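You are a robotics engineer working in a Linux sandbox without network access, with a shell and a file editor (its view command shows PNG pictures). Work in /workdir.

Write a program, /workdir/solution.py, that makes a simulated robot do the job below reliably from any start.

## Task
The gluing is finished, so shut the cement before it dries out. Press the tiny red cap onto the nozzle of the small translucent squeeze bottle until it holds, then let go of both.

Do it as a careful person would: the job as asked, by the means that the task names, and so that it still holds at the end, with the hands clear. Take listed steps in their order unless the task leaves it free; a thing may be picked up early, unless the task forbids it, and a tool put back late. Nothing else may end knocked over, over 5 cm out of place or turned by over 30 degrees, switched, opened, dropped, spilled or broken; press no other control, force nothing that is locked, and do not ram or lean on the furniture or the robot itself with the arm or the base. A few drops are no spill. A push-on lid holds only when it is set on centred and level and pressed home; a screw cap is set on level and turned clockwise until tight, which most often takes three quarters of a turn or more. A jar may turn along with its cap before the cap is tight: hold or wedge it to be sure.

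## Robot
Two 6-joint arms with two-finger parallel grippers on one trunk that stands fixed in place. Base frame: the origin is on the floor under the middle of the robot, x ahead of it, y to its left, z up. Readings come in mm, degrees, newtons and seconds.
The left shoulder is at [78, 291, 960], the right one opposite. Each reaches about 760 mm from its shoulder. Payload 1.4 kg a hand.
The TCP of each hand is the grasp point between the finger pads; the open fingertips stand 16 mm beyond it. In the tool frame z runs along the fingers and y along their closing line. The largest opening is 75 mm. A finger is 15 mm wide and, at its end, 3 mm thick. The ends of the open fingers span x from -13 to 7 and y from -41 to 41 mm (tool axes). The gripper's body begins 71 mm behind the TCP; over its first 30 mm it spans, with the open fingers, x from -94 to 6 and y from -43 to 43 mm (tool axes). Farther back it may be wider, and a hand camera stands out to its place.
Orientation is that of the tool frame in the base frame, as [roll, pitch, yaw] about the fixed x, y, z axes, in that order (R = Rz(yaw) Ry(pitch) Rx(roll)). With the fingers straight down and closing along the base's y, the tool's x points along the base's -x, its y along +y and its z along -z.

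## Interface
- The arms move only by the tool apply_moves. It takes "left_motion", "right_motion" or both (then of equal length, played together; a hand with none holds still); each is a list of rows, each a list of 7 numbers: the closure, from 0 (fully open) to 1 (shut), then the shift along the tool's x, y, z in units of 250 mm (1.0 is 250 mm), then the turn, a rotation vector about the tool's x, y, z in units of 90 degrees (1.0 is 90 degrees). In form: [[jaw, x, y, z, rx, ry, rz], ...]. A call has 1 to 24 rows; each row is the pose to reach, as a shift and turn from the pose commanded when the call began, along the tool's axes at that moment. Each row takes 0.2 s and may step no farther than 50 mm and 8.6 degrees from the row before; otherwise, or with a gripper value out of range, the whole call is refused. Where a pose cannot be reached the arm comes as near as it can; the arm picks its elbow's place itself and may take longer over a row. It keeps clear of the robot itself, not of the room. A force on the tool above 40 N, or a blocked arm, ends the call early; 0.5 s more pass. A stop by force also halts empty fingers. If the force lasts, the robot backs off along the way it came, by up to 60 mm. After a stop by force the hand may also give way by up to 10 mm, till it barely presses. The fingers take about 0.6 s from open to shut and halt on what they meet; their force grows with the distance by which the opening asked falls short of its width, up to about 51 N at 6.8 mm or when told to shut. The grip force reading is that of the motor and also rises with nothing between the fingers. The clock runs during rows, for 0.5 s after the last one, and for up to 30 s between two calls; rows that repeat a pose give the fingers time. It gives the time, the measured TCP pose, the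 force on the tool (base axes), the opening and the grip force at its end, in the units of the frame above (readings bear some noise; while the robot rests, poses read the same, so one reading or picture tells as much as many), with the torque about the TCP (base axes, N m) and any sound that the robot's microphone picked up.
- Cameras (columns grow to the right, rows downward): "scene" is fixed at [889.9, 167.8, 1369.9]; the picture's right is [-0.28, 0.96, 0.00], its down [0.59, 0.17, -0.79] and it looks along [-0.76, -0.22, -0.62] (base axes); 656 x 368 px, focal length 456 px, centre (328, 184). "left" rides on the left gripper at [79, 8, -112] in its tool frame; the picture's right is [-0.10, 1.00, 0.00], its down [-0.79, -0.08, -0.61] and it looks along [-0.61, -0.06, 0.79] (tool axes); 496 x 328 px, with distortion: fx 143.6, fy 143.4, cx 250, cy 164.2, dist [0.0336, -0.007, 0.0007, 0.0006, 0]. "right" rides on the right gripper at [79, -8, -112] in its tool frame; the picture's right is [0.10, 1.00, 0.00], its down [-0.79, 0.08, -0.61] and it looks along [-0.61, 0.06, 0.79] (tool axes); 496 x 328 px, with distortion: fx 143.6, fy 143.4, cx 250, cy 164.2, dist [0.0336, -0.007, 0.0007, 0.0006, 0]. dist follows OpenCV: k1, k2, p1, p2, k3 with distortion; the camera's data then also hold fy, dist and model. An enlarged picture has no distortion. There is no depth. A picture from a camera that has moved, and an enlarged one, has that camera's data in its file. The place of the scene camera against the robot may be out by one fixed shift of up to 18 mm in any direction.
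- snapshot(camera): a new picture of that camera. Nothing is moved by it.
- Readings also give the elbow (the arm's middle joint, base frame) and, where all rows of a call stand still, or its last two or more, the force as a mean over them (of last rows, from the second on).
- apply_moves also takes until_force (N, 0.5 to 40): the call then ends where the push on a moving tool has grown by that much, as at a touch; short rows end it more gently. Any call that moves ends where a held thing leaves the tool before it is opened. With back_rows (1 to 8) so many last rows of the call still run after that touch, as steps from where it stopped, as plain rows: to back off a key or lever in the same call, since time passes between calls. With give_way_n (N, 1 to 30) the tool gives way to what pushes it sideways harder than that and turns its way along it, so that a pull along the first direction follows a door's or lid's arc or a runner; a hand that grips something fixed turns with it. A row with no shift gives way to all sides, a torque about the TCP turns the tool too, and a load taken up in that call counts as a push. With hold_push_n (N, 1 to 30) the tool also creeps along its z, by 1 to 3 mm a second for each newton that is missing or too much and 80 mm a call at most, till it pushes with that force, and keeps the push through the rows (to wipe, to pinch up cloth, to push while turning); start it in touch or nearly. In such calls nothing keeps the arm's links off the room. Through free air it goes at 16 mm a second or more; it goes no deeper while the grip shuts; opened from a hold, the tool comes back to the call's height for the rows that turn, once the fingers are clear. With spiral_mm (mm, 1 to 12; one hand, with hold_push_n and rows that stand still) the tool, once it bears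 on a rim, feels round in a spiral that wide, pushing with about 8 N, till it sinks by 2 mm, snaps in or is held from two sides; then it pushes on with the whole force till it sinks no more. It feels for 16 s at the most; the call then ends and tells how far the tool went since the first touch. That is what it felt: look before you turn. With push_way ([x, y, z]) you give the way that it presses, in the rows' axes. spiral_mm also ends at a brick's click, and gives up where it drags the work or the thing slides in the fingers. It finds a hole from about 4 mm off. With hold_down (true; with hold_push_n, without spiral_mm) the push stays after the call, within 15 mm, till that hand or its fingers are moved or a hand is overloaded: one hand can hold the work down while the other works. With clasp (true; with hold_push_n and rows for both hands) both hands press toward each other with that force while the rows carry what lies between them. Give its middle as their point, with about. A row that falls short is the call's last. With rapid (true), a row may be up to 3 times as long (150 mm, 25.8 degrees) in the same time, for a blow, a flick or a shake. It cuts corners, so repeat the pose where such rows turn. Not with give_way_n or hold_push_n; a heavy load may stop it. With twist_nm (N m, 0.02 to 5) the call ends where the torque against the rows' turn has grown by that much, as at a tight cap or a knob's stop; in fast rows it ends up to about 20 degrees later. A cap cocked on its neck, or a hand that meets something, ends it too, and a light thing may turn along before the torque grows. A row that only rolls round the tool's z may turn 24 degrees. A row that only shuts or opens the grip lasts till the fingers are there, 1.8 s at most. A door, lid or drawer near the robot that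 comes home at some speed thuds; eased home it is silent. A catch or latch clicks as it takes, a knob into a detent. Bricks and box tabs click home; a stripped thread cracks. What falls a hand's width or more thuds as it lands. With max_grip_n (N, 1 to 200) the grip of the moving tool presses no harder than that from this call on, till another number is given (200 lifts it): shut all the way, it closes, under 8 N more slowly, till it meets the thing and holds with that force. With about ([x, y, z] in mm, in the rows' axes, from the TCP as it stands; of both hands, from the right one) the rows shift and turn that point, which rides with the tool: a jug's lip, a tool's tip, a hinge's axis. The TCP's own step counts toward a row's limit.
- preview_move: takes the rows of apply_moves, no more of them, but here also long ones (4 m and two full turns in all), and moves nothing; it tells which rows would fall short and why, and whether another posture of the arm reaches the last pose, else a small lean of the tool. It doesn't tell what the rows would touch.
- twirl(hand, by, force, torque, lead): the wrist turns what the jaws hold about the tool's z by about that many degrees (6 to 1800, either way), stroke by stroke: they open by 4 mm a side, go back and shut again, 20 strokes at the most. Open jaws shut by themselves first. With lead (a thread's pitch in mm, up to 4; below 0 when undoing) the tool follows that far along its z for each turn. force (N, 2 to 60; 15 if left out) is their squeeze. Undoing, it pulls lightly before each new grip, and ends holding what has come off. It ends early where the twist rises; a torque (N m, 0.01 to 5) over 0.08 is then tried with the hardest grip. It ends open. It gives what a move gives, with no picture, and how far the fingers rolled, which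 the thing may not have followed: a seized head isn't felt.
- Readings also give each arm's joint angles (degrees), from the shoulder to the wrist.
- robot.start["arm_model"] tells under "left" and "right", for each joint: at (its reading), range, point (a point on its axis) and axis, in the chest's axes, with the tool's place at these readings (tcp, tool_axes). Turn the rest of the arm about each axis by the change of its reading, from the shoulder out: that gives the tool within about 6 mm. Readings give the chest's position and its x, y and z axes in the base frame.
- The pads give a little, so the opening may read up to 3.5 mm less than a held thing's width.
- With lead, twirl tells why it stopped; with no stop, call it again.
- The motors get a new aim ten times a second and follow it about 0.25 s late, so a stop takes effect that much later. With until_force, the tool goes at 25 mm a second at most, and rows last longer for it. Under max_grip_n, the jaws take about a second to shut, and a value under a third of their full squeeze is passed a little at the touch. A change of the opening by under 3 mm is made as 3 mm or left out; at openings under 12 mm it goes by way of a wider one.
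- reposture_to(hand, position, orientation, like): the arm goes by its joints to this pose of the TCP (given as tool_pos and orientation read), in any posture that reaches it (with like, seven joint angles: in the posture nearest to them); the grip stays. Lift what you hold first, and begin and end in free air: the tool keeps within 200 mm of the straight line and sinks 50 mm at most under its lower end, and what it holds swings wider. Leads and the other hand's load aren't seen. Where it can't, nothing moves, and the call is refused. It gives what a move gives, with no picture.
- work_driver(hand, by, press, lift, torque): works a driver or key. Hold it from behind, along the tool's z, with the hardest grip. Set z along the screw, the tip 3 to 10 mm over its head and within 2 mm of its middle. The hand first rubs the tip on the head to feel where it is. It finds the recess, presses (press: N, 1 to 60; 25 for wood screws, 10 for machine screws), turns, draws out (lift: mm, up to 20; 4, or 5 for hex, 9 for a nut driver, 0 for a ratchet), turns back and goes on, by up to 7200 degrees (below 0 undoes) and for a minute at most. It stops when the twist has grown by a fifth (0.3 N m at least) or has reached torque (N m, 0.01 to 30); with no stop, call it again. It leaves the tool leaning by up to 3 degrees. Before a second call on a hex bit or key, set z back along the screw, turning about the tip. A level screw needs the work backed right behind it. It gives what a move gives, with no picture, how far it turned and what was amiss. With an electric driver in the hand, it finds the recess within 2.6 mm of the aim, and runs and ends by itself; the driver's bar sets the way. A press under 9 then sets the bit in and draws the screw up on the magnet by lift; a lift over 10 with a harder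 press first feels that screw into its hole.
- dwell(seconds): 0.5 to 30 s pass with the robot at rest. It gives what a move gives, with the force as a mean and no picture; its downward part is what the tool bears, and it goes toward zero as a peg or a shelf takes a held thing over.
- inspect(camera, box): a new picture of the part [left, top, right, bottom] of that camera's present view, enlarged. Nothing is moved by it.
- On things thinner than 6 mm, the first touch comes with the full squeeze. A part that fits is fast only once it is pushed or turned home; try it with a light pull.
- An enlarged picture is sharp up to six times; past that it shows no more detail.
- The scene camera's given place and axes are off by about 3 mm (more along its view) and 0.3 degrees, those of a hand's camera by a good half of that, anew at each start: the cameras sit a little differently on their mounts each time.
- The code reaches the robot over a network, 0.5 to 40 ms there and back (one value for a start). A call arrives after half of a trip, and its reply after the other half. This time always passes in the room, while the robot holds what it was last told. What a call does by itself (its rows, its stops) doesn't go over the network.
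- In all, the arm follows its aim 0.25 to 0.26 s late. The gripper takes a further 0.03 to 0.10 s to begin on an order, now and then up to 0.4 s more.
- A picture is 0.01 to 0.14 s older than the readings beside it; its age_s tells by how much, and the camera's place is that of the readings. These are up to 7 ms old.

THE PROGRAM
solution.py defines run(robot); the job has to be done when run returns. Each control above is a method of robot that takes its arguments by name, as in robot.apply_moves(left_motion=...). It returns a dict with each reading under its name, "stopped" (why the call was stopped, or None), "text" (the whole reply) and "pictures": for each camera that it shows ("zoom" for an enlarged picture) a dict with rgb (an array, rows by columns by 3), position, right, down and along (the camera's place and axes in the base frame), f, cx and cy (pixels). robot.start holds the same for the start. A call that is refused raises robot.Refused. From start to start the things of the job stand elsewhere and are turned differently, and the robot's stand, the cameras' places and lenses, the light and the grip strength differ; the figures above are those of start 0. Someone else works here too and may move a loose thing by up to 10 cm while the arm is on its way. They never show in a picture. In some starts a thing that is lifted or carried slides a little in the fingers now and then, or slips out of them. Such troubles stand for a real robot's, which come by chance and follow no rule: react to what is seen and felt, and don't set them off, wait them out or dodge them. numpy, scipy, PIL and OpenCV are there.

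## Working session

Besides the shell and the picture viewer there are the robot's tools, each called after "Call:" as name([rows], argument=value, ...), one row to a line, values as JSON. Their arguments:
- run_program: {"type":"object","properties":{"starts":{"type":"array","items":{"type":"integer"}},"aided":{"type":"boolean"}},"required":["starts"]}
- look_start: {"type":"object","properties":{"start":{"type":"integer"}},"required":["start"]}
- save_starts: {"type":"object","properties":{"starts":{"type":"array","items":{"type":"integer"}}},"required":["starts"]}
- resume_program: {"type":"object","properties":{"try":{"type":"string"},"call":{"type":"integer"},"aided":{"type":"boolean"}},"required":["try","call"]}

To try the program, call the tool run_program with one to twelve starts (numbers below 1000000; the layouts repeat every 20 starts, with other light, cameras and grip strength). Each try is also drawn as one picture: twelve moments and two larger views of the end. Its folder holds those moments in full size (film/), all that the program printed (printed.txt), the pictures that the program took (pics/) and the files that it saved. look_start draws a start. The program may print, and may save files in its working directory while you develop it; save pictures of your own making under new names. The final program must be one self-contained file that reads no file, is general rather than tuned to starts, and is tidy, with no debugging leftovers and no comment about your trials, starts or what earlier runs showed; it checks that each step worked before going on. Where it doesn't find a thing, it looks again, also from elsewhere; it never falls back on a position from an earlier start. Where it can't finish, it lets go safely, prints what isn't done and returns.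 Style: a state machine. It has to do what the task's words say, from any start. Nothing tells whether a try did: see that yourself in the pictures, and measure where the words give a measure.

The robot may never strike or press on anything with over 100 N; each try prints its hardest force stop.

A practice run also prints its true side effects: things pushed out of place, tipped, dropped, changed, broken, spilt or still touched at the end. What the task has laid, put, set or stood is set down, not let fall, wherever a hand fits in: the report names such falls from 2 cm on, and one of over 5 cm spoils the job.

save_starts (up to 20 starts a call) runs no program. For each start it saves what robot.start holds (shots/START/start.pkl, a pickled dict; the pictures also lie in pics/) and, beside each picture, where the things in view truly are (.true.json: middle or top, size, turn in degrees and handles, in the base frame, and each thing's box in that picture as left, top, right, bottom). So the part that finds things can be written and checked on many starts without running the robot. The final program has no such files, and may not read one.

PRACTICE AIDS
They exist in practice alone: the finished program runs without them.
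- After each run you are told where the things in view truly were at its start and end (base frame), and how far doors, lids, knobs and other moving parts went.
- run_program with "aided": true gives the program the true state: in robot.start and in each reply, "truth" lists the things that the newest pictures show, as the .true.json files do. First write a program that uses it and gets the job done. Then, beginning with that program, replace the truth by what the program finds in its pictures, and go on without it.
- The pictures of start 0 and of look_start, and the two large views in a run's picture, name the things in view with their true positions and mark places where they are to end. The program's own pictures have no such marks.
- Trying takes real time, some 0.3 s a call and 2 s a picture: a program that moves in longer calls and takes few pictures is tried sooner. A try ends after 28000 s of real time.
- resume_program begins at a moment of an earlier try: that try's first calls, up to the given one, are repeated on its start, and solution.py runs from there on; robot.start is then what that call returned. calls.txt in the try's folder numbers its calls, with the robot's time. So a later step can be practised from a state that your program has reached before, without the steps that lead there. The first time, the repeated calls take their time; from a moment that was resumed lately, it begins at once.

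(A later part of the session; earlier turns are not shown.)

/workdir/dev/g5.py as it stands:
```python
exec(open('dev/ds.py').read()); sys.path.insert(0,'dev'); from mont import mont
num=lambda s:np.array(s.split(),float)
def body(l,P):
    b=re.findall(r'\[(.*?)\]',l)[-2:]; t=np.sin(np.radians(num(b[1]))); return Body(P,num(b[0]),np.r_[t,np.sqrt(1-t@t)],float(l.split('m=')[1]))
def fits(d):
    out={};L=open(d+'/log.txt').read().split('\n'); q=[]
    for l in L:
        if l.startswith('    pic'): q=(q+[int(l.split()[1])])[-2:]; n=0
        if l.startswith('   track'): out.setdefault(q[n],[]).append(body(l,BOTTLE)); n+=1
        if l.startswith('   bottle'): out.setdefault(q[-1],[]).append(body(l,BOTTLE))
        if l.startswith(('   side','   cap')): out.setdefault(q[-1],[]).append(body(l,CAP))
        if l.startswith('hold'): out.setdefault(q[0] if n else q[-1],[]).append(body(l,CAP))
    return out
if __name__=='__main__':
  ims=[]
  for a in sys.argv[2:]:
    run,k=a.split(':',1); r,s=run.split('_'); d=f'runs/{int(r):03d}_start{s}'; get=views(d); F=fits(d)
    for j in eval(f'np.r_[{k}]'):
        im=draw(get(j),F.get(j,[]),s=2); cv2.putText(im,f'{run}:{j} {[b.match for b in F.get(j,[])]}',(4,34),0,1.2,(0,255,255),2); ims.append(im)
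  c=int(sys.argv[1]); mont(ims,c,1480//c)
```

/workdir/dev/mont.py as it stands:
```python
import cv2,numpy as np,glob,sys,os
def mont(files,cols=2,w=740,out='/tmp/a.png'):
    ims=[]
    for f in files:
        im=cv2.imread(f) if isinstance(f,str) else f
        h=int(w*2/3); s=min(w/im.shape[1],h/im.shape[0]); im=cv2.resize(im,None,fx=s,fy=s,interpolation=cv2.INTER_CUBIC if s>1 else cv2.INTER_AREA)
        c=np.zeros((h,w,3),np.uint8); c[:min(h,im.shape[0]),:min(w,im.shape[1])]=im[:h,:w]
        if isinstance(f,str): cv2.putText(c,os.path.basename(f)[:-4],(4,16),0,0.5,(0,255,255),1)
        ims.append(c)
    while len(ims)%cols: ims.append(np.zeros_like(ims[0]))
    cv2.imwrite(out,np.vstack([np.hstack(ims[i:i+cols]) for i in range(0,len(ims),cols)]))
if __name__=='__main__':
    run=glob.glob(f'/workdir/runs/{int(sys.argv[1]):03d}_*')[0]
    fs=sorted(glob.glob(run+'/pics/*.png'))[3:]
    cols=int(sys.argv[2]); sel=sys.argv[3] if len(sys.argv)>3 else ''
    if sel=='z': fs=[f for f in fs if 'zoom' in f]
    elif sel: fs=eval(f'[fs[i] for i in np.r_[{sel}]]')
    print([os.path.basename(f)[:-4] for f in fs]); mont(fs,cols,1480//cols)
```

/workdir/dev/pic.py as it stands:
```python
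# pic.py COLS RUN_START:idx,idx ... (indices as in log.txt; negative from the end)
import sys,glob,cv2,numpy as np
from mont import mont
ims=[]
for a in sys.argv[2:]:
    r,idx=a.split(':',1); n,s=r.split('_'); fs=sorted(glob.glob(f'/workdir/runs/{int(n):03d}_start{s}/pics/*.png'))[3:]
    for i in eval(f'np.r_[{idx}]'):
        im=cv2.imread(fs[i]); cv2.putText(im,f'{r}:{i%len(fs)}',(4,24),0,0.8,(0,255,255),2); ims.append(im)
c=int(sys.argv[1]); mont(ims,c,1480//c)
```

```bash
cd /workdir; for s in 392 393 398 397; do echo "=== $s"; grep -n -B7 -A3 "stopped short" runs/049_start$s/log.txt | cut -c1-330; done
```

```text
=== 392
38-  > right t=24.6 p=[ 568.1 -124.5  765.5] F=[ 0.8 -0.7  1.1] gap=22.0 gf=0.0 squ[466.0, 8.0, 791.0]t0 red[573.0, -120.0, 756.0]t0  
39-   elbow 84.37 84.77
40-    pic 11
41-   cap right [ 572.94 -123.08  746.76] tilt[ 1.76 -1.91] m=0.97
42-grasp [ 1.62 -1.2   0.27] [ 0.77 -0.34 -1.97]
43-  > right t=25.4 p=[ 570.5 -122.7  771.3] F=[-2.8 -0.3  1.3] gap=6.5 gf=11.4 squ[466.0, 8.0, 791.0]t0 red[577.0, -118.0, 761.0]t1 ['stops so far: 1, the hardest at 40 N', 'stopped in row 1 (right hand): the force on the tool passed its limit at 40 N (the readings are from after the stop); the commanded pose is now the measure
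44-still   > right t=26.2 p=[ 570.9 -123.1  771.8] F=[-1.4  0.2 -1.2] gap=6.5 gf=10.8 squ[466.0, 8.0, 791.0]t0 red[577.0, -118.0, 761.0]t1
45:SETBACK the right arm stopped short 
46-STATE recover
47-STATE survey
48-  > right t=29.3 p=[ 568.1 -124.   877.8] F=[-0.4 -0.2 -2.4] gap=6.5 gf=10.7 squ[466.0, 8.0, 791.0]t0 red[574.0, -119.0, 866.0]t1 ['stops so far: 1, the hardest at 40 N'] 
--
50-    pic 12
51-    pic 13
52-   bottle scene 0.86 [459.23  16.66 755.67] tilt[1.2  0.77] m=0.83
53-      bore 0.93 [0.31 0.05]
54-STATE carry
55-  > right t=36.1 p=[ 231.6 -276.7 1006.9] F=[-0.1 -0.2 -0.5] gap=6.5 gf=10.6 squ[466.0, 8.0, 791.0]t0 ['stops so far: 1, the hardest at 40 N'] ['right hand out of reach, approached as far as the arm can: row 7 (row 7: joint 4 at its end (1 is at the shoulder); short by 5.0 mm and 2.0 degrees)']
56-still   > right t=36.8 p=[ 231.5 -276.6 1006.9] F=[ 0.5 -0.1 -0.3] gap=6.5 gf=11.4 squ[466.0, 8.0, 791.0]t0
57:SETBACK the right arm stopped short 
58-STATE recover
59-STATE survey
60-  > right t=39.2 p=[ 257.8 -298.2  998.8] F=[-2.   0.6 -1.2] gap=6.5 gf=10.8 squ[466.0, 8.0, 791.0]t0 ['stops so far: 1, the hardest at 40 N'] 
=== 393
262-hold [ 3.18 -1.31 15.08] [-3.9  -1.48 -3.09] 5.39 [ 508.86 -108.26  891.82] tilt[3.39 4.17] m=0.15
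263-SETBACK it is unclear how the cap sits in the fingers 
264-STATE recover
265-STATE survey
266-  > left t=221.6 p=[449.7 148.4 953.7] F=[ 4.3 -1.2 -0.2] gap=6.7 gf=18.8 squ[513.0, -103.0, 791.0]t0 red[452.0, 143.0, 942.0]t20  
267-  > left t=223.9 p=[331.7 266.6 988.5] F=[-1.2  0.  -0.5] gap=4.2 gf=0.0 squ[513.0, -103.0, 791.0]t0 red[266.0, 222.0, 756.0]t0 ['heard: thud', 'stopped in row 7 (left hand): the held thing left the tool; the commanded pose is now the measured one'] 
268-still   > left t=224.6 p=[331.7 266.6 988.5] F=[ 0.1 -0.1  0.1] gap=4.2 gf=0.1 squ[513.0, -103.0, 791.0]t0 red[266.0, 222.0, 756.0]t0
269:SETBACK the left arm stopped short 
270-STATE recover
271-STATE release
272-  > left t=225.8 p=[331.7 266.4 988.5] F=[-0.6  0.1  0.3] gap=22.1 gf=0.1 squ[513.0, -103.0, 791.0]t0 red[266.0, 222.0, 756.0]t0  
--
321-    pic 70
322-hold [ 8.13 -0.14 15.57] [-0.72 -0.94 -0.54] 1.87 [268.27 206.3  760.62] tilt[5.68 1.46] m=0.74
323-STATE carry
324-pose 0.0 lean 36.23
325-  > right t=257.0 p=[269.5 207.7 874.8] F=[ 1.2  1.4 -3.5] gap=7.4 gf=24.8 squ[513.0, -103.0, 791.0]t0 red[266.0, 220.0, 862.0]t2  
326-  > right t=260.5 p=[472.8  -7.1 890.3] F=[-0.2 -0.2 -0.3] gap=6.1 gf=0.1 squ[513.0, -103.0, 791.0]t0 red[226.0, 286.0, 754.0]t96 ['heard: thud', 'stopped in row 12 (right hand): the held thing left the tool; the commanded pose is now the measured one'] 
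327-still   > right t=261.3 p=[472.7  -7.  890.3] F=[ 1.2 -0.2  0. ] gap=6.1 gf=0.1 squ[513.0, -103.0, 791.0]t0 red[226.0, 286.0, 754.0]t96
328:SETBACK the right arm stopped short 
329-STATE recover
330-STATE release
331-  > right t=262.4 p=[472.7  -6.9 890.3] F=[ 0.4 -0.1  0.3] gap=22.1 gf=0.0 squ[513.0, -103.0, 791.0]t0 red[226.0, 286.0, 754.0]t96  
=== 398
126-  > right t=90.8 p=[488.2 -10.4 786.5] F=[-0.1  0.7 -2.1] gap=6.8 gf=12.0 squ[320.0, 127.0, 791.0]t0 red[486.0, -6.0, 768.0]t95  
127-STATE put_down
128-landing [444.24  22.64 766.32] -59.03 tilt 18.46
129-  > right t=94.5 p=[488.7  -9.6 879. ] F=[ 0.6 -0.3 -2.6] gap=6.5 gf=10.9 squ[320.0, 127.0, 791.0]t0 red[487.0, -6.0, 861.0]t94  
130-  > right t=98.8 p=[440.2 -17.5 885.4] F=[-5.2 -2.  -0.4] gap=5.8 gf=7.8 squ[320.0, 127.0, 791.0]t0 red[438.0, -7.0, 869.0]t74  
131-  > right t=102.4 p=[413.7  -8.9 893.6] F=[ 0.5  0.3 -0.4] gap=4.3 gf=0.1 squ[320.0, 127.0, 791.0]t0 red[553.0, 42.0, 754.0]t96 ['heard: thud', 'stopped in row 14 (right hand): the held thing left the tool; the commanded pose is now the measured one'] 
132-still   > right t=103.1 p=[413.5  -8.7 893.6] F=[ 1.  -0.1  0. ] gap=4.3 gf=0.1 squ[320.0, 127.0, 791.0]t0 red[563.0, 41.0, 754.0]t96
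133:SETBACK the right arm stopped short 
134-STATE recover
135-STATE release
136-  > right t=104.3 p=[413.4  -8.6 893.6] F=[-0.4  0.5  0.3] gap=21.6 gf=0.0 squ[320.0, 127.0, 791.0]t0 red[563.0, 41.0, 754.0]t96  
--
201-  > right t=143.8 p=[564.1  35.7 771.9] F=[-5.6 -2.1  1.8] gap=22.0 gf=0.1 squ[320.0, 127.0, 791.0]t0 red[563.0, 41.0, 754.0]t96  
202-   elbow 62.07 61.78
203-    pic 51
204-   cap right [566.21  50.69 761.41] tilt[-11.55 -76.63] m=0.90
205-grasp [ 0.07  0.87 -0.45] [-2.25 -1.05 -5.33]
206-  > right t=145.0 p=[564.4  36.2 773.2] F=[-1.4 -0.2  0.9] gap=5.0 gf=46.9 squ[320.0, 127.0, 791.0]t0 red[565.0, 45.0, 755.0]t97 ['stopped in row 2 (right hand): the held thing left the tool; the commanded pose is now the measured one'] 
207-still   > right t=145.7 p=[564.5  36.4 773.6] F=[ 0.4  0.1 -0.3] gap=5.0 gf=47.7 squ[320.0, 127.0, 791.0]t0 red[565.0, 45.0, 755.0]t97
208:SETBACK the right arm stopped short 
209-STATE recover
210-STATE survey
211-  > right t=148.9 p=[563.3  35.2 878.7] F=[-1.6 -0.4 -2.5] gap=5.0 gf=47.0 squ[320.0, 127.0, 791.0]t0 red[564.0, 44.0, 859.0]t96  
=== 397
123-  > right t=85.6 p=[518.3 -14.  769.2] F=[-1.6 -0.7  0.8] gap=22.3 gf=0.1 squ[423.0, 38.0, 791.0]t0 red[517.0, -16.0, 754.0]t96  
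124-   elbow 57.55 56.97
125-    pic 30
126-   cap right [522.35 -18.64 756.24] tilt[-31.66  57.27] m=0.86
127-grasp [ 0.65  0.44 -1.32] [-1.5  -2.33 -5.57]
128-  > right t=86.5 p=[520.5 -14.8 773.8] F=[-3.6 -3.3  1.2] gap=12.0 gf=8.4 squ[423.0, 38.0, 791.0]t0 red[518.0, -18.0, 757.0]t95 ['stops so far: 1, the hardest at 40 N', 'stopped in row 1 (right hand): the force on the tool passed its limit at 40 N (the readings are from after the stop); the commanded pose is now the measured
129-still   > right t=87.2 p=[520.7 -14.7 774.3] F=[0.6 0.  0.8] gap=12.0 gf=8.1 squ[423.0, 38.0, 791.0]t0 red[518.0, -18.0, 757.0]t95
130:SETBACK the right arm stopped short 
131-STATE recover
132-STATE survey
133-  > right t=92.2 p=[520.5 -15.2 887.1] F=[-1.6 -1.1 -1.5] gap=11.5 gf=21.4 squ[423.0, 38.0, 791.0]t0 red[518.0, -18.0, 870.0]t95 ['stops so far: 1, the hardest at 40 N'] 
--
410-  > right t=362.0 p=[561.8  31.  767.6] F=[-6.9 -2.3  0.8] gap=22.1 gf=0.0 squ[423.0, 38.0, 791.0]t0 red[559.0, 35.0, 754.0]t96 ['stops so far: 1, the hardest at 40 N'] 
411-   elbow 48.72 48.27
412-    pic 94
413-   cap right [568.79  37.09 756.04] tilt[-80.6   3. ] m=0.87
414-grasp [-0.6   0.16 -1.07] [-0.94 -1.29 -5.49]
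415-  > right t=363.0 p=[563.6  32.2 772.4] F=[-5.3 -2.5  0.3] gap=12.0 gf=10.5 squ[423.0, 38.0, 791.0]t0 red[561.0, 34.0, 757.0]t88 ['stops so far: 2, the hardest at 40 N', 'stopped in row 1 (right hand): the force on the tool passed its limit at 40 N (the readings are from after the stop); the commanded pose is now the measure
416-still   > right t=363.7 p=[563.5  32.3 771.5] F=[ 4.   2.  -0.4] gap=12.0 gf=10.9 squ[423.0, 38.0, 791.0]t0 red[561.0, 34.0, 756.0]t88
417:SETBACK the right arm stopped short 
418-STATE recover
419-STATE survey
420-  > right t=366.9 p=[551.1  25.1 877.7] F=[ 0.5 -0.3 -2.3] gap=12.0 gf=10.5 squ[423.0, 38.0, 791.0]t0 red[548.0, 28.0, 862.0]t87 ['stops so far: 2, the hardest at 40 N'] 
```

```bash
cd /workdir; grep -l "passed its limit" runs/0[3-4]*/log.txt; grep -v "^    pic\|bore\|elbow\|bottle scene\|track\|viewpoint" runs/049_start393/log.txt | sed -n '150,420p' | sed 's/squ\[[^]]*\]t0//' | cut -c1-190
```

```text
runs/038_start148/log.txt
runs/049_start392/log.txt
runs/049_start397/log.txt
  > left t=205.5 p=[436.3 -64.8 777.7] F=[-1.3  1.9  0.1] gap=21.8 gf=0.0  red[438.0, -74.0, 756.0]t0  
   cap left [440.11 -70.11 744.  ] tilt[0.67 0.8 ] m=1.00
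grasp [ -0.19  -0.5  -15.53] [-0.23  0.23 -1.7 ]
  > left t=208.5 p=[436.  -65.4 762.5] F=[-0.1 -1.4 -0.7] gap=21.8 gf=0.1  red[438.0, -74.0, 756.0]t0  
   cap left [441.89 -70.87 743.49] tilt[-0.55  2.01] m=0.98
grasp [ 1.26  0.6  -0.85] [-0.55  0.37 -2.  ]
  > left t=209.9 p=[435.1 -64.3 761.3] F=[-0.4  1.3 -0.6] gap=6.4 gf=49.2  red[437.0, -74.0, 756.0]t1  
  > left t=211.9 p=[433.1 -63.1 780.3] F=[ 1.4 -2.2 -2.5] gap=6.7 gf=20.1  red[436.0, -72.0, 774.0]t1  
hold [ 7.07  0.17 18.17] [-1.15 -0.4  -0.75] 0.72 [438.66 -68.82 762.5 ] tilt[-0.32  0.88] m=0.60
STATE carry
pose 0.0 lean 44.56
  > left t=215.0 p=[433.9 -62.1 879.8] F=[-0.1 -0.4 -2.4] gap=6.7 gf=19.2  red[436.0, -73.0, 873.0]t2  
  > left t=218.3 p=[ 503.6 -101.5  904.7] F=[-5.1  4.2 -0.1] gap=6.7 gf=18.7  red[505.0, -114.0, 897.0]t2  
hold [ 3.18 -1.31 15.08] [-3.9  -1.48 -3.09] 5.39 [ 508.86 -108.26  891.82] tilt[3.39 4.17] m=0.15
SETBACK it is unclear how the cap sits in the fingers 
STATE recover
STATE survey
  > left t=221.6 p=[449.7 148.4 953.7] F=[ 4.3 -1.2 -0.2] gap=6.7 gf=18.8  red[452.0, 143.0, 942.0]t20  
  > left t=223.9 p=[331.7 266.6 988.5] F=[-1.2  0.  -0.5] gap=4.2 gf=0.0  red[266.0, 222.0, 756.0]t0 ['heard: thud', 'stopped in row 7 (left hand): the held thing left the tool; the commande
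still   > left t=224.6 p=[331.7 266.6 988.5] F=[ 0.1 -0.1  0.1] gap=4.2 gf=0.1  red[266.0, 222.0, 756.0]t0
SETBACK the left arm stopped short 
STATE recover
STATE release
  > left t=225.8 p=[331.7 266.4 988.5] F=[-0.6  0.1  0.3] gap=22.1 gf=0.1  red[266.0, 222.0, 756.0]t0  
STATE verify
STATE survey
  > left t=227.5 p=[262.3 300.6 998. ] F=[ 3.8 -0.3  1.8] gap=22.1 gf=0.1  red[266.0, 222.0, 756.0]t0  
   cap scene [274.84 209.63 748.67] tilt[-1.61  0.74] m=1.00
survey [276.21 208.83 750.  ] tilt[0. 0.] m=1.00 [ 520.6  -113.92  750.  ] tilt[0. 0.] m=0.91
STATE plan
plan [ 5.2   0.   66.98 34.  ]
STATE approach
  > right t=232.8 p=[ 302.9 -138.5  953.7] F=[-2.4 -2.5 -0.7] gap=74.9 gf=0.1  red[266.0, 222.0, 756.0]t0  
  > right t=236.2 p=[208.8  50.3 910.8] F=[ 1.2 -3.1  0.7] gap=74.9 gf=0.1  red[266.0, 222.0, 756.0]t0  
  > right t=238.5 p=[258.7 169.2 890.5] F=[-2.2 -4.1 -0.9] gap=74.9 gf=0.0  red[266.0, 222.0, 756.0]t0  
   cap right [264.76 210.14 747.13] tilt[3.46 0.87] m=1.00
STATE grasp
  > right t=240.1 p=[258.7 169.9 890.7] F=[-2.1 -4.6  0.5] gap=21.8 gf=0.1  red[266.0, 222.0, 756.0]t0  
  > right t=242.6 p=[264.2 202.6 797.9] F=[-1.  -5.6  1.2] gap=21.8 gf=0.1  red[266.0, 222.0, 756.0]t0  
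   cap right [266.07 212.46 750.14] tilt[3.4  0.56] m=1.00
  > right t=245.6 p=[264.6 209.1 782.5] F=[-1.  -2.3  0.7] gap=21.8 gf=0.1  red[266.0, 222.0, 756.0]t0  
   cap right [267.9  211.89 750.45] tilt[3.75 0.76] m=1.00
grasp [  0.58  -3.51 -13.03] [ 1.13 -0.09  0.65]
  > right t=248.6 p=[267.3 208.1 768.2] F=[0.7 1.9 0.5] gap=21.8 gf=0.1  red[266.0, 222.0, 756.0]t0  
   cap right [269.55 214.07 749.02] tilt[3.86 1.54] m=0.82
grasp [ 3.13 -0.7  -0.16] [1.41 0.25 1.92]
  > right t=251.4 p=[269.9 210.6 768.6] F=[ 0.2 -0.4 -0.3] gap=21.8 gf=0.0  red[266.0, 222.0, 756.0]t0  
   cap right [268.99 212.78 750.35] tilt[3.46 0.88] m=0.97
grasp [-1.62  0.72  0.77] [0.6  0.16 0.72]
  > right t=252.8 p=[270.  211.1 768.7] F=[0.  1.7 0.8] gap=7.0 gf=43.0  red[267.0, 223.0, 757.0]t2  
  > right t=254.2 p=[268.3 204.6 778.1] F=[-0.5  0.6 -2.4] gap=7.0 gf=43.3  red[264.0, 216.0, 766.0]t2  
hold [ 8.13 -0.14 15.57] [-0.72 -0.94 -0.54] 1.87 [268.27 206.3  760.62] tilt[5.68 1.46] m=0.74
STATE carry
pose 0.0 lean 36.23
  > right t=257.0 p=[269.5 207.7 874.8] F=[ 1.2  1.4 -3.5] gap=7.4 gf=24.8  red[266.0, 220.0, 862.0]t2  
  > right t=260.5 p=[472.8  -7.1 890.3] F=[-0.2 -0.2 -0.3] gap=6.1 gf=0.1  red[226.0, 286.0, 754.0]t96 ['heard: thud', 'stopped in row 12 (right hand): the held thing left the tool; the comm
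still   > right t=261.3 p=[472.7  -7.  890.3] F=[ 1.2 -0.2  0. ] gap=6.1 gf=0.1  red[226.0, 286.0, 754.0]t96
SETBACK the right arm stopped short 
STATE recover
STATE release
  > right t=262.4 p=[472.7  -6.9 890.3] F=[ 0.4 -0.1  0.3] gap=22.1 gf=0.0  red[226.0, 286.0, 754.0]t96  
STATE verify
STATE survey
  > right t=267.1 p=[ 262.9 -300.   998.2] F=[-0.9 -0.2 -1.2] gap=22.1 gf=0.2  red[226.0, 286.0, 754.0]t96  
   cap scene [241.45 274.74 758.61] tilt[ -1.2  -85.24] m=0.98
survey [237.11 277.56 754.7 ] tilt[ -1.2  -82.61] m=0.98 [ 520.64 -113.92  750.  ] tilt[0. 0.] m=0.89
STATE plan
plan [ 7.1   0.   88.79 46.  ]
STATE approach
  > right t=272.1 p=[ 316.1 -109.9  962.5] F=[-2.5 -1.9 -1.1] gap=74.6 gf=0.0  red[226.0, 286.0, 754.0]t96  
  > right t=275.7 p=[187.3 111.4 912.8] F=[-0.7 -4.3 -0.2] gap=74.6 gf=0.0  red[226.0, 286.0, 754.0]t96  
  > right t=279.0 p=[224.9 227.3 895.7] F=[-1.5 -2.7  0.6] gap=74.6 gf=0.0  red[226.0, 286.0, 754.0]t96  
   cap right [225.4  277.78 753.44] tilt[ -3.65 -81.41] m=1.00
STATE grasp
  > right t=280.8 p=[225.1 228.9 895.7] F=[ 0.1 -1.6  1.4] gap=21.8 gf=0.1  red[226.0, 286.0, 754.0]t96  
  > right t=283.5 p=[225.3 262.  800.3] F=[ 0.1 -3.6  0.9] gap=21.8 gf=0.0  red[226.0, 286.0, 754.0]t96  
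   cap right [227.56 282.01 754.48] tilt[ -3.52 -84.32] m=0.97
  > right t=286.5 p=[226.  268.9 781.7] F=[1.8 1.8 0.9] gap=21.8 gf=0.0  red[226.0, 286.0, 754.0]t96  
   cap right [229.96 281.45 754.65] tilt[ -3.26 -85.62] m=0.91
grasp [ -1.    -3.26 -15.92] [ 0.77 -0.4  -2.23]
  > right t=289.5 p=[229.8 269.3 767.3] F=[-0.7 -1.2  1. ] gap=21.8 gf=0.1  red[226.0, 286.0, 754.0]t96  
   cap right [230.89 281.3  754.47] tilt[ -3.1  -86.13] m=0.88
grasp [-1.65 -0.44 -1.64] [ 0.17 -1.77 -3.71]
  > right t=292.1 p=[230.2 269.6 768.1] F=[-1.  -2.   0.9] gap=21.8 gf=0.0  red[226.0, 286.0, 754.0]t96  
   cap right [231.1  280.97 754.72] tilt[ -2.92 -86.33] m=0.85
grasp [-2.26 -0.34 -2.17] [ 0.42 -2.91 -5.36]
  > right t=294.9 p=[230.8 267.8 766.8] F=[-0.2 -0.7 -0.1] gap=21.8 gf=0.0  red[226.0, 286.0, 754.0]t96  
   cap right [230.76 281.1  754.66] tilt[ -2.16 -86.7 ] m=0.79
grasp [-0.34  0.72 -0.96] [ 0.03 -2.06 -4.59]
  > right t=296.5 p=[231.1 267.7 766.8] F=[-0.1 -1.1  0.1] gap=5.8 gf=48.7  red[227.0, 286.0, 754.0]t95  
  > right t=297.9 p=[229.2 262.  779. ] F=[-0.3  0.6 -3.3] gap=5.8 gf=48.5  red[225.0, 280.0, 765.0]t93  
STATE put_down
landing [437.82 -81.   765.45] 108.94 tilt 14.16
  > right t=301.1 p=[230.4 263.1 877.4] F=[-0.1 -1.1 -1.2] gap=5.8 gf=48.3  red[225.0, 282.0, 863.0]t93  
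  > right t=304.3 p=[350.8  88.  848.2] F=[0.8 1.1 0.5] gap=5.4 gf=48.2  red[351.0, 99.0, 833.0]t58  
  > right t=307.4 p=[405.9 -96.9 891.1] F=[-0.8 -0.5 -0.1] gap=5.4 gf=47.2  red[407.0, -96.0, 877.0]t16  
  > right t=310.4 p=[434.2 -78.6 793.9] F=[-2.8 -1.5  0.7] gap=5.8 gf=48.1  red[436.0, -79.0, 780.0]t16  
  > right t=314.7 p=[438.1 -78.1 769.9] F=[-4.5 -4.4  5.5] gap=5.8 gf=48.2  red[440.0, -79.0, 757.0]t15  
still   > right t=315.5 p=[437.5 -78.  770.9] F=[1.5 1.3 0.2] gap=5.8 gf=48.2  red[440.0, -79.0, 757.0]t15
  > right t=316.6 p=[437.6 -78.  770.8] F=[-1.8 -2.2  0.5] gap=39.7 gf=0.0  red[440.0, -76.0, 756.0]t0  
STATE survey
  > right t=319.6 p=[417.8 -92.7 883.1] F=[-0.2 -0.5 -2. ] gap=39.7 gf=0.1  red[440.0, -76.0, 756.0]t0  
  > right t=323.1 p=[ 366.  -237.3  963.7] F=[ 3.6  1.5 -0.3] gap=39.7 gf=0.1  red[440.0, -76.0, 756.0]t0  
  > right t=326.7 p=[ 262.1 -300.6  998.1] F=[2.5 0.9 1.6] gap=39.7 gf=0.1  red[440.0, -76.0, 756.0]t0  
   cap scene [453.05 -87.8  755.36] tilt[-0.32 -0.09] m=1.00
verify 20.06
   cap scene [449.03 -87.15 749.92] tilt[-1.45  0.11] m=1.00
survey [449.09 -87.16 750.  ] tilt[0. 0.] m=1.00 [ 520.64 -113.92  750.  ] tilt[0. 0.] m=0.90
STATE plan
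plan [ 8.73  0.   18.69 22.  ]
STATE approach
  > right t=333.0 p=[ 300.5 -170.5  912.6] F=[1.1 0.4 1.5] gap=74.6 gf=0.0  red[440.0, -76.0, 756.0]t0  
  > right t=335.9 p=[ 414.5 -106.   890.7] F=[-3.9 -2.9 -1.1] gap=74.6 gf=0.1  red[440.0, -76.0, 756.0]t0  
   cap right [432.45 -79.77 745.22] tilt[ 3.44 -0.5 ] m=1.00
STATE grasp
  > right t=337.7 p=[ 415.5 -105.7  891.3] F=[-3.3 -2.2 -1.7] gap=21.8 gf=0.1  red[440.0, -76.0, 756.0]t0  
  > right t=340.3 p=[435.5 -79.8 801.8] F=[-0.2 -0.1  1.5] gap=21.8 gf=0.0  red[440.0, -76.0, 756.0]t0  
   cap right [435.83 -80.19 747.07] tilt[ 3.22 -0.5 ] m=1.00
  > right t=343.5 p=[435.3 -81.2 781.3] F=[-3.3 -2.  -0.3] gap=21.8 gf=0.0  red[440.0, -76.0, 756.0]t0  
   cap right [437.32 -81.92 747.08] tilt[ 3.22 -0.51] m=1.00
grasp [  1.63  -2.17 -15.02] [ 0.69  0.47 -1.02]
  > right t=346.5 p=[438.5 -81.2 767.2] F=[ 0.5 -0.1 -0.2] gap=21.8 gf=0.1  red[440.0, -76.0, 756.0]t0  
   cap right [438.26 -81.3  747.15] tilt[ 3.78 -0.38] m=1.00
grasp [-0.3  -0.61 -0.85] [-0.34 -0.8  -1.94]
  > right t=347.9 p=[438.5 -81.6 766.7] F=[-0.5 -0.5  1.6] gap=6.7 gf=46.0  red[439.0, -76.0, 756.0]t2  
  > right t=349.4 p=[434.  -84.9 784.2] F=[-0.8  0.5 -2.1] gap=6.7 gf=46.1  red[434.0, -79.0, 773.0]t2  
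hold [ 7.51 -0.21 18.25] [-0.31  0.33 -0.21] 0.18 [433.51 -84.82 764.47] tilt[4.7 0.3] m=0.75
STATE carry
pose 0.0 lean 25.65
  > right t=352.5 p=[435.5 -84.2 884. ] F=[ 0.   0.1 -1.7] gap=6.4 gf=45.3  red[436.0, -78.0, 873.0]t2  
  > right t=354.4 p=[ 508.  -118.   904.2] F=[-5.4 -1.8 -0.7] gap=6.4 gf=45.6  red[509.0, -112.0, 895.0]t5  
hold [ 7.72 -0.24 18.54] [ 0.21 -0.03  0.28] 0.84 [ 509.13 -117.81  884.15] tilt[-0.54  0.77] m=0.69
   bottle right 0.87 [ 506.66 -105.13  745.68] tilt[ 3.28 -1.23] m=0.95
pose 0.0 lean 23.91
  > right t=357.4 p=[ 508.6 -109.3  878.1] F=[-4.6 -1.1  0.3] gap=6.4 gf=46.0  red[509.0, -104.0, 867.0]t2  
   bottle right 0.88 [ 507.22 -105.35  747.72] tilt[ 2.29 -1.62] m=0.93
STATE watch
VIEW 215 23 85 40 58 28.58 127.24
  > left t=361.6 p=[441.6 199.1 941.2] F=[-2.8  1.4 -0.9] gap=0.0 gf=44.1  red[510.0, -104.0, 868.0]t2  
  > left t=365.5 p=[533.7  17.2 921.2] F=[-3.1  3.1 -0.2] gap=0.0 gf=43.2  red[510.0, -104.0, 868.0]t2  
   bottle left 0.82 [ 511.26 -100.03  740.95] tilt[0.61 1.01] m=0.97
VIEW 215 23 70 40 58 28.58 125.21
  > left t=369.0 p=[507.2  16.3 918.7] F=[ 4.1 -2.3 -0.3] gap=0.0 gf=43.6  red[510.0, -104.0, 868.0]t2  
   bottle left 0.82 [511.89 -99.41 739.49] tilt[0.81 0.31] m=0.96
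VIEW 215 17 85 28 58 29.61 97.28
  > left t=373.1 p=[518.4  -6.4 906.1] F=[-2.7  0.2  0.6] gap=0.0 gf=44.0  red[510.0, -104.0, 868.0]t2  
   bottle left 0.9 [513.72 -98.21 740.7 ] tilt[1.04 0.37] m=0.96
VIEW 215 17 100 40 58 26.84 97.28
  > left t=376.0 p=[563.2   8.  904.2] F=[-5.7  2.2  0.3] gap=0.0 gf=43.4  red[510.0, -104.0, 867.0]t2  
   bottle left 0.8 [512.63 -97.61 742.91] tilt[1.46 0.54] m=0.97
STATE align
pose 0.0 lean 24.44
  > right t=380.3 p=[ 510.1 -107.9  865. ] F=[-2.3 -1.5  0.3] gap=6.4 gf=45.2  red[511.0, -103.0, 855.0]t2  
   bottle right 0.87 [ 507.99 -105.05  747.43] tilt[ 2.28 -1.48] m=0.91
hold [ 7.72 -0.22 18.66] [0.   0.02 0.13] 1.51 [ 510.45 -106.8   844.83] tilt[ 2.42 -2.97] m=0.78
   side 0.8 [513.69 -96.79 839.99] tilt[-1.17 -1.76] m=0.92
   offset [-1.66  0.55 15.04] misfit [ 0.   -0.1   0.01  0.08]
align [-1.66  0.55 15.04] [-4.85 -0.72] 3.43 [ 0.53 -1.15 -1.66]
pose 0.0 lean 21.48
  > right t=383.6 p=[ 514.1 -107.5  855.8] F=[-5.  -2.6 -0.8] gap=6.4 gf=45.4  red[515.0, -102.0, 845.0]t1  
hold [ 7.52 -0.15 18.63] [-0.21  0.07 -0.04] 0.95 [ 513.79 -107.02  835.72] tilt[ 2.02 -2.56] m=0.77
   side 0.66 [516.57 -96.91 829.8 ] tilt[ 2.07 -0.32] m=0.87
   offset [1.54 0.56 5.19] misfit [ 0.01 -0.24  0.01  0.19]
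align [1.54 0.56 5.19] [0.5  0.14] 1.17 [-0.01 -0.94 -2.48]
STATE insert
  > right t=387.2 p=[ 512.8 -108.4  846.4] F=[-4.2 -1.2  1.5] gap=6.4 gf=45.1  red[513.0, -103.0, 835.0]t2  
hold [ 7.52 -0.16 18.73] [ 0.   -0.01  0.1 ] 0.1 [ 512.24 -108.06  826.23] tilt[ 3.37 -1.86] m=0.78
   side 0.72 [514.47 -96.99 820.73] tilt[ 2.04 -0.03] m=0.85
   offset [-0.13 -0.08 -4.26] misfit [ 0.01 -0.2   0.01  0.16]
insert [-0.13 -0.08 -4.26]
STATE press
  > right t=392.8 p=[ 514.  -108.4  845.4] F=[-3.1  0.   2.4] gap=6.4 gf=45.5  red[514.0, -103.0, 834.0]t2 ['heard: snap'] 
press 7 [ 1.2  0.  -1. ]
STATE release
  > right t=393.9 p=[ 512.7 -108.7  843. ] F=[0.3 0.1 0.9] gap=40.3 gf=0.1  red[514.0, -103.0, 834.0]t0  
  > right t=395.1 p=[ 511.9 -108.9  843.5] F=[ 4.   2.1 -0.5] gap=40.3 gf=0.0  red[514.0, -103.0, 834.0]t0  
  > right t=396.6 p=[ 511.1 -109.8  872.6] F=[-0.5 -0.2 -2.3] gap=40.3 gf=0.0  red[514.0, -103.0, 834.0]t0  
STATE verify
   bottle left 0.8 [513.14 -97.52 742.58] tilt[1.38 0.8 ] m=0.91
   cap left [514.26 -93.7  820.84] tilt[ 1.67 -0.37] m=1.00
verify 0.65
STATE retire
  > left t=401.8 p=[460.2 189.1 932. ] F=[ 3.6 -1.3  0.1] gap=0.0 gf=43.7  red[514.0, -103.0, 834.0]t0  
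  > left t=405.9 p=[263.2 300.5 996.7] F=[ 1.4 -1.  -0.3] gap=0.0 gf=44.0  red[514.0, -103.0, 834.0]t0  
  > right t=407.1 p=[ 511.8 -109.9  878.8] F=[ 0.   0.1 -2.5] gap=40.3 gf=0.0  red[514.0, -103.0, 834.0]t0  
  > right t=411.4 p=[ 263.6 -298.1  998.4] F=[ 2.5 -0.1  0.1] gap=40.3 gf=0.0  red[514.0, -103.0, 834.0]t0  
```

```bash
cd /workdir; for s in 393 395; do grep -n -B5 "unclear" runs/049_start$s/log.txt | sed 's/squ\[[^]]*\]t0//' | cut -c1-170; done; echo; grep -c "unclear" runs/04*/log.txt | grep -v ":0"
```

```text
258-pose 0.0 lean 44.56
259-  > left t=215.0 p=[433.9 -62.1 879.8] F=[-0.1 -0.4 -2.4] gap=6.7 gf=19.2  red[436.0, -73.0, 873.0]t2  
260-  > left t=218.3 p=[ 503.6 -101.5  904.7] F=[-5.1  4.2 -0.1] gap=6.7 gf=18.7  red[505.0, -114.0, 897.0]t2  
261-    pic 57
262-hold [ 3.18 -1.31 15.08] [-3.9  -1.48 -3.09] 5.39 [ 508.86 -108.26  891.82] tilt[3.39 4.17] m=0.15
263:SETBACK it is unclear how the cap sits in the fingers 
115-pose 0.0 lean 47.65
116-  > left t=80.4 p=[551.6 -50.3 877.5] F=[ 1.3 -0.1 -1.7] gap=6.8 gf=46.4  red[551.0, -57.0, 867.0]t3  
117-  > left t=84.8 p=[502.1 -84.7 890.9] F=[ 4.7 -3.6  0.8] gap=6.8 gf=46.2  red[507.0, -88.0, 879.0]t3  
118-    pic 28
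119-hold [ 4.67 -1.27 13.79] [-3.19 -1.33 -2.58] 3.05 [506.56 -89.91 877.99] tilt[3.11 1.59] m=0.20
120:SETBACK it is unclear how the cap sits in the fingers 
--
130-pose 0.0 lean 47.65
131-  > left t=95.2 p=[439.6 159.2 951.1] F=[-3.8  1.6 -0.9] gap=6.8 gf=45.5   
132-  > left t=98.5 p=[501.4 -84.2 903.4] F=[-1.8  2.1  0.7] gap=6.8 gf=46.2   
133-    pic 31
134-hold [ 4.74 -1.3  13.83] [-3.12 -1.36 -2.54] 3.35 [506.04 -89.5  890.52] tilt[2.59 2.4 ] m=0.20
135:SETBACK it is unclear how the cap sits in the fingers 

runs/049_start393/log.txt:1
runs/049_start395/log.txt:2
```

```bash
cd /workdir; grep -n "^hold" runs/049_start395/log.txt | cut -c1-150; python3 dev/g5.py 3 49_393:56,57 49_395:27,28,31; cp /tmp/a.png /tmp/b.png; python3 dev/pic.py 3 49_393:56,57 49_395:27,28,31
```

```text
51:hold [ 5.69 -0.16 16.38] [-1.43 -0.8  -1.08] 0.8 [605.88 -90.71 755.7 ] tilt[5.25 1.68] m=0.68
113:hold [ 7.86  0.06 16.37] [-0.7   1.56 -0.49] 1.17 [555.79 -60.55 758.33] tilt[4.09 0.7 ] m=0.55
119:hold [ 4.67 -1.27 13.79] [-3.19 -1.33 -2.58] 3.05 [506.56 -89.91 877.99] tilt[3.11 1.59] m=0.20
134:hold [ 4.74 -1.3  13.83] [-3.12 -1.36 -2.54] 3.35 [506.04 -89.5  890.52] tilt[2.59 2.4 ] m=0.20
197:hold [ 6.94 -0.2  17.58] [-0.02 -0.02  0.12] 0.58 [562.11 -11.3  751.94] tilt[3.7  2.28] m=0.61
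203:hold [ 6.97 -0.19 17.58] [0.02 0.02 0.  ] 0.44 [ 504.93 -103.22  877.78] tilt[ 0.77 -0.08] m=0.58
237:hold [ 6.89 -0.12 17.6 ] [-0.07  0.06  0.02] 0.78 [ 531.34 -108.57  837.31] tilt[1.71 0.29] m=0.53
250:hold [ 6.86 -0.14 17.69] [-0.03 -0.02  0.09] 0.03 [ 533.32 -107.14  828.66] tilt[ 0.45 -0.35] m=0.64
263:hold [ 6.81 -0.17 17.75] [-0.05 -0.03  0.06] 0.42 [ 534.36 -108.9   829.46] tilt[0.3  0.23] m=0.59
276:hold [ 6.79 -0.12 17.76] [-0.02  0.04  0.  ] 0.45 [ 534.3  -108.48  830.39] tilt[ 0.32 -0.42] m=0.58
289:hold [ 6.77 -0.13 17.83] [-0.02 -0.01  0.07] 0.27 [ 532.29 -108.18  829.42] tilt[ 0.32 -0.13] m=0.60
302:hold [ 6.77 -0.13 17.88] [-0.01  0.    0.05] 0.37 [ 532.71 -109.18  827.97] tilt[ 0.69 -0.01] m=0.63
315:hold [ 6.75 -0.1  17.93] [-0.02  0.02  0.05] 0.47 [ 532.89 -107.09  829.16] tilt[ 1.05 -0.43] m=0.64
325:hold [ 6.74 -0.15 17.96] [-0.01 -0.05  0.02] 0.36 [ 532.   -107.82  819.56] tilt[1.53 0.16] m=0.64
```

View /tmp/b.png

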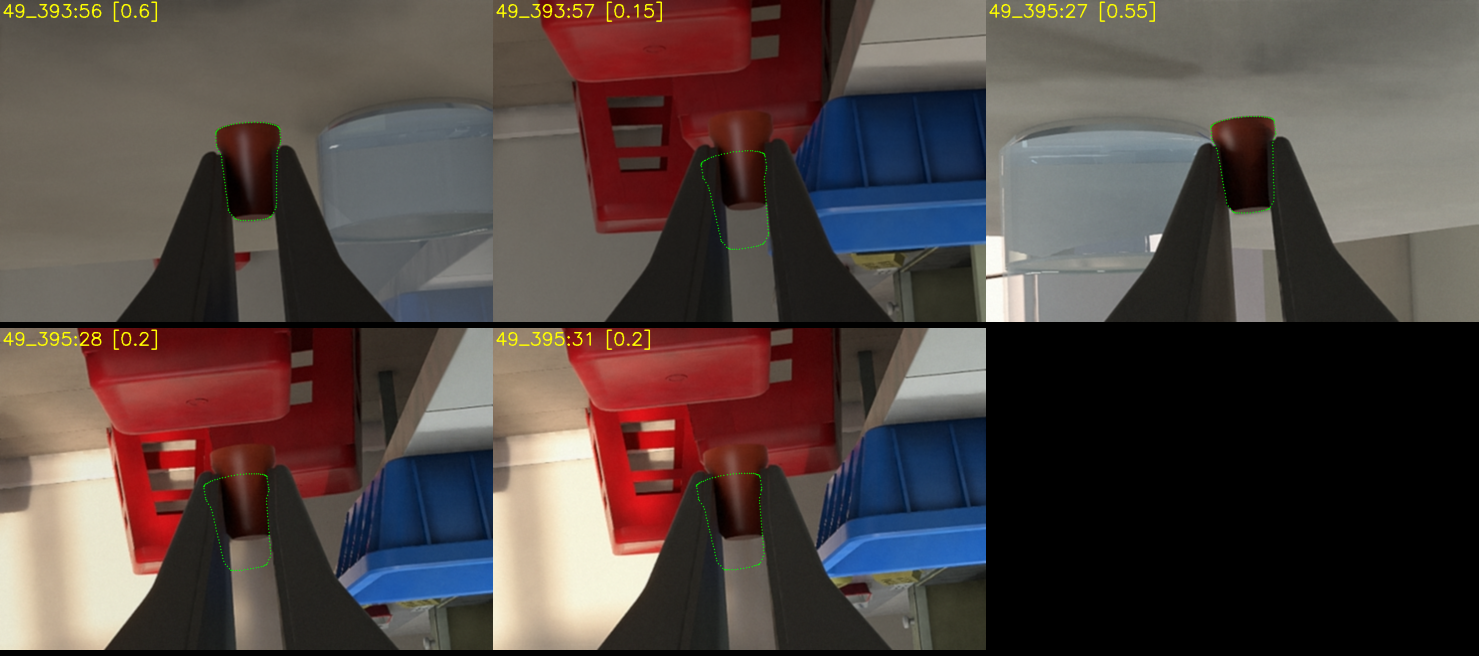

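```bash
cd /workdir; grep  "^plan\|^landing\|^survey\|SETBACK\|^grasp\|gap=40" runs/049_start397/log.txt | sed 's/squ\[[^]]*\]t0//; s/\[.stops so far.*//' | awk '/gap=40/{if(!g)print; g=1; next}{g=0; print}' | cut -c1-150
```

```text
survey [574.16  21.44 750.  ] tilt[0. 0.] m=1.00 [420.69  39.03 750.  ] tilt[0. 0.] m=0.89
plan [ 0.2   0.   32.03 34.  ]
grasp [ -2.07  -1.39 -17.55] [-0.46 -1.55 -4.05]
grasp [1.21 0.69 2.89] [ 0.09 -1.34 -0.89]
grasp [1.16 0.88 2.35] [ 0.89 -0.71 -0.38]
grasp [-1.04  0.84 -1.39] [-1.13 -0.53 -3.11]
grasp [0.35 0.32 2.04] [-0.12 -0.6   0.13]
grasp [-0.89  0.23 -4.09] [ 0.14 -1.44 -5.01]
grasp [-0.17  0.13 -1.29] [-1.07 -0.33 -3.27]
SETBACK test drop 
survey [520.67 -21.39 754.7 ] tilt[-28.9   60.02] m=1.00 [420.63  39.05 750.  ] tilt[0. 0.] m=0.91
plan [25.5   0.   29.16 20.  ]
grasp [ -3.04  -1.24 -18.56] [-1.87 -1.69 -5.3 ]
grasp [ 0.65  0.44 -1.32] [-1.5  -2.33 -5.57]
SETBACK the right arm stopped short 
landing [523.92   0.66 767.68] 72.57 tilt 97.34
survey [531.02  -9.04 754.7 ] tilt[-73.89  14.29] m=0.98 [420.61  39.04 750.  ] tilt[0. 0.] m=0.90
plan [27.1   0.   75.59 46.  ]
grasp [ -1.04   2.38 -14.54] [-1.12 -0.23 -1.08]
grasp [-1.07  0.25 -2.68] [-1.58 -0.94 -3.31]
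grasp [ 1.02 -0.57 -0.66] [-0.49 -0.53 -2.64]
landing [553.5   21.37 765.9 ] 93.45 tilt 98.65
survey [562.84  23.66 754.7 ] tilt[-82.61   1.21] m=0.96 [420.64  39.   750.  ] tilt[0. 0.] m=0.90
plan [ 29.1    1.   268.78  46.  ]
grasp [  1.31  -4.69 -16.64] [-5.25 -3.9  -2.51]
grasp [-0.3  -1.62  0.3 ] [-6.09 -2.54 -2.27]
grasp [ 0.68 -0.58  0.19] [-5.99 -2.94 -2.11]
landing [553.9   37.12 765.3 ] -88.35 tilt 96.13
  > left t=221.1 p=[563.6  37.2 770.3] F=[ 5.4 -1.2  0.5] gap=40.1 gf=0.0  red[564.0, 33.0, 754.0]t96 
survey [571.86  32.76 754.7 ] tilt[-82.7   -0.29] m=1.00 [420.64  39.03 750.  ] tilt[0. 0.] m=0.90
plan [ 32.99   1.    90.29 -30.  ]
grasp [  1.84   1.31 -16.78] [-0.82  0.38 -3.72]
grasp [ 1.09  0.42 -0.59] [-1.01  1.23 -4.21]
landing [553.85  35.14 767.23] 91.65 tilt 98.51
  > left t=275.6 p=[558.7  34.7 770.3] F=[ 3.7 -0.2 -0.8] gap=40.1 gf=0.2  red[560.0, 32.0, 754.0]t96 
survey [568.01  32.01 754.7 ] tilt[-82.04  -3.16] m=0.96 [420.67  39.02 750.  ] tilt[0. 0.] m=0.90
plan [ 30.71   1.   273.19  34.  ]
grasp [ -2.18  -1.55 -19.57] [-0.91  1.04 -5.58]
grasp [-1.35 -1.06 -0.47] [-1.48  0.66 -5.54]
landing [554.53  32.17 766.7 ] -88.35 tilt 97.09
  > left t=332.6 p=[544.9  36.9 888.3] F=[-0.1 -0.1 -1.5] gap=40.1 gf=0.0  red[559.0, 35.0, 754.0]t96 
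survey [566.75  34.09 754.7 ] tilt[-80.68   5.77] m=0.97 [420.68  39.02 750.  ] tilt[0. 0.] m=0.91
plan [32.46  0.   84.19 46.  ]
grasp [ -2.29   1.23 -17.83] [-1.22 -0.49 -4.55]
grasp [-0.6   0.16 -1.07] [-0.94 -1.29 -5.49]
SETBACK the right arm stopped short 
landing [554.15  22.87 766.3 ] 93.45 tilt 98.55
survey [562.86  17.56 754.7 ] tilt[-78.63   8.68] m=0.96 [420.66  39.03 750.  ] tilt[0. 0.] m=0.91
plan [35.01  0.   81.25 34.  ]
SETBACK a pose is out of the right arm's reach 
survey [570.48  21.07 754.92] tilt[-78.63   8.68] m=0.96 [420.65  39.03 750.  ] tilt[0. 0.] m=0.90
plan [37.1   0.   81.25 46.  ]
grasp [ -0.41  -0.07 -14.56] [ 0.81 -0.04 -1.28]
grasp [-2.03  2.56 -2.64] [-1.44 -1.41 -3.35]
grasp [-0.87  0.01 -1.  ] [-0.83 -0.84 -3.74]
landing [553.97  23.13 766.27] 93.45 tilt 98.25
survey [564.01  26.22 754.7 ] tilt[-82.56   1.45] m=0.99 [420.64  39.05 750.  ] tilt[0. 0.] m=0.90
plan [ 34.17   1.   268.53  46.  ]
grasp [ -7.79  -0.62 -18.59] [-0.94  6.32 -4.45]
grasp [-2.9   0.48  0.13] [-0.91  7.83 -3.94]
grasp [-0.5   0.39 -0.78] [-0.77  7.99 -4.94]
landing [553.    35.76 766.28] -88.35 tilt 96.25
  > left t=513.1 p=[557.4  28.2 769.5] F=[-0.3 -0.1  0.7] gap=40.1 gf=0.1  red[560.0, 24.0, 754.0]t96 
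survey [567.86  23.97 754.7 ] tilt[-82.02  -3.22] m=0.97 [420.65  39.03 750.  ] tilt[0. 0.] m=0.91
plan [ 36.34   1.   273.25  34.  ]
grasp [ -3.07  -0.97 -19.02] [-1.56  0.34 -4.83]
grasp [-0.87 -1.12 -0.54] [-2.26  1.24 -5.15]
landing [554.61  32.35 766.78] -88.35 tilt 97.05
survey [565.52  32.51 754.7 ] tilt[-80.66   5.81] m=0.97 [420.65  39.02 750.  ] tilt[0. 0.] m=0.90
plan [ 40.58   1.    84.15 -30.  ]
grasp [ 1.75 -2.39 -7.02] [ 2.13 -0.15  5.23]
grasp [ 0.43  1.52 -8.17] [ 0.53  0.48 -2.53]
grasp [ 0.43  0.75 -1.84] [-0.04  0.8  -1.54]
grasp [-0.36  0.41  0.47] [0.99 0.85 2.16]
landing [553.81  36.68 766.16] 91.65 tilt 98.61
survey [563.01  43.88 754.7 ] tilt[-75.01 -13.03] m=1.00 [420.64  39.05 750.  ] tilt[0. 0.] m=0.90
plan [ 37.9    1.   283.13  34.  ]
grasp [ -2.57   0.01 -14.9 ] [-0.28  0.8  -1.03]
grasp [-0.25 -0.29 -2.96] [-0.71  0.16 -3.62]
grasp [-0.81 -1.71 -2.37] [-2.22  1.41 -4.39]
grasp [ 0.62 -0.18 -0.81] [-1.08  0.82 -3.79]
landing [553.63  33.77 767.08] -88.35 tilt 96.84
survey [567.13  37.77 754.7 ] tilt[-82.5   -1.72] m=0.97 [420.7   39.04 750.  ] tilt[0. 0.] m=0.89
plan [ 33.58   1.    91.74 -16.  ]
grasp [ 0.77 -0.37 -8.73] [1.58 0.86 3.1 ]
grasp [ 0.39  1.19 -5.67] [ 0.59  0.57 -1.44]
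grasp [ 0.03  1.6  -3.4 ] [-0.35  0.42 -2.65]
grasp [-0.09  0.58 -5.06] [-1.    0.4  -5.33]
grasp [-0.19  1.37 -2.58] [-1.6   0.63 -4.24]
grasp [ 0.71  1.   -0.6 ] [-1.2   0.78 -3.8 ]
landing [554.53  31.78 767.97] 91.65 tilt 99.41
  > left t=746.4 p=[558.9  33.4 772. ] F=[ 3.4 -1.1  0.1] gap=40.1 gf=0.0  red[557.0, 35.0, 754.0]t96 
survey [564.44  35.7  754.7 ] tilt[-82.69  -0.42] m=1.00 [420.67  39.01 750.  ] tilt[0. 0.] m=0.91
plan [ 38.69   1.    90.42 -16.  ]
grasp [  1.29   2.46 -18.21] [-1.27  1.44 -4.98]
grasp [0.51 0.81 1.14] [-1.21  1.31 -3.99]
landing [554.34  31.89 766.19] 91.65 tilt 99.83
  > left t=806.3 p=[557.1  32.3 770.5] F=[-1.4  0.8 -0.9] gap=40.1 gf=0.1  red[555.0, 34.0, 754.0]t96 
survey [562.65  34.34 754.7 ] tilt[-82.67   0.74] m=0.98 [420.67  39.02 750.  ] tilt[0. 0.] m=0.91
```

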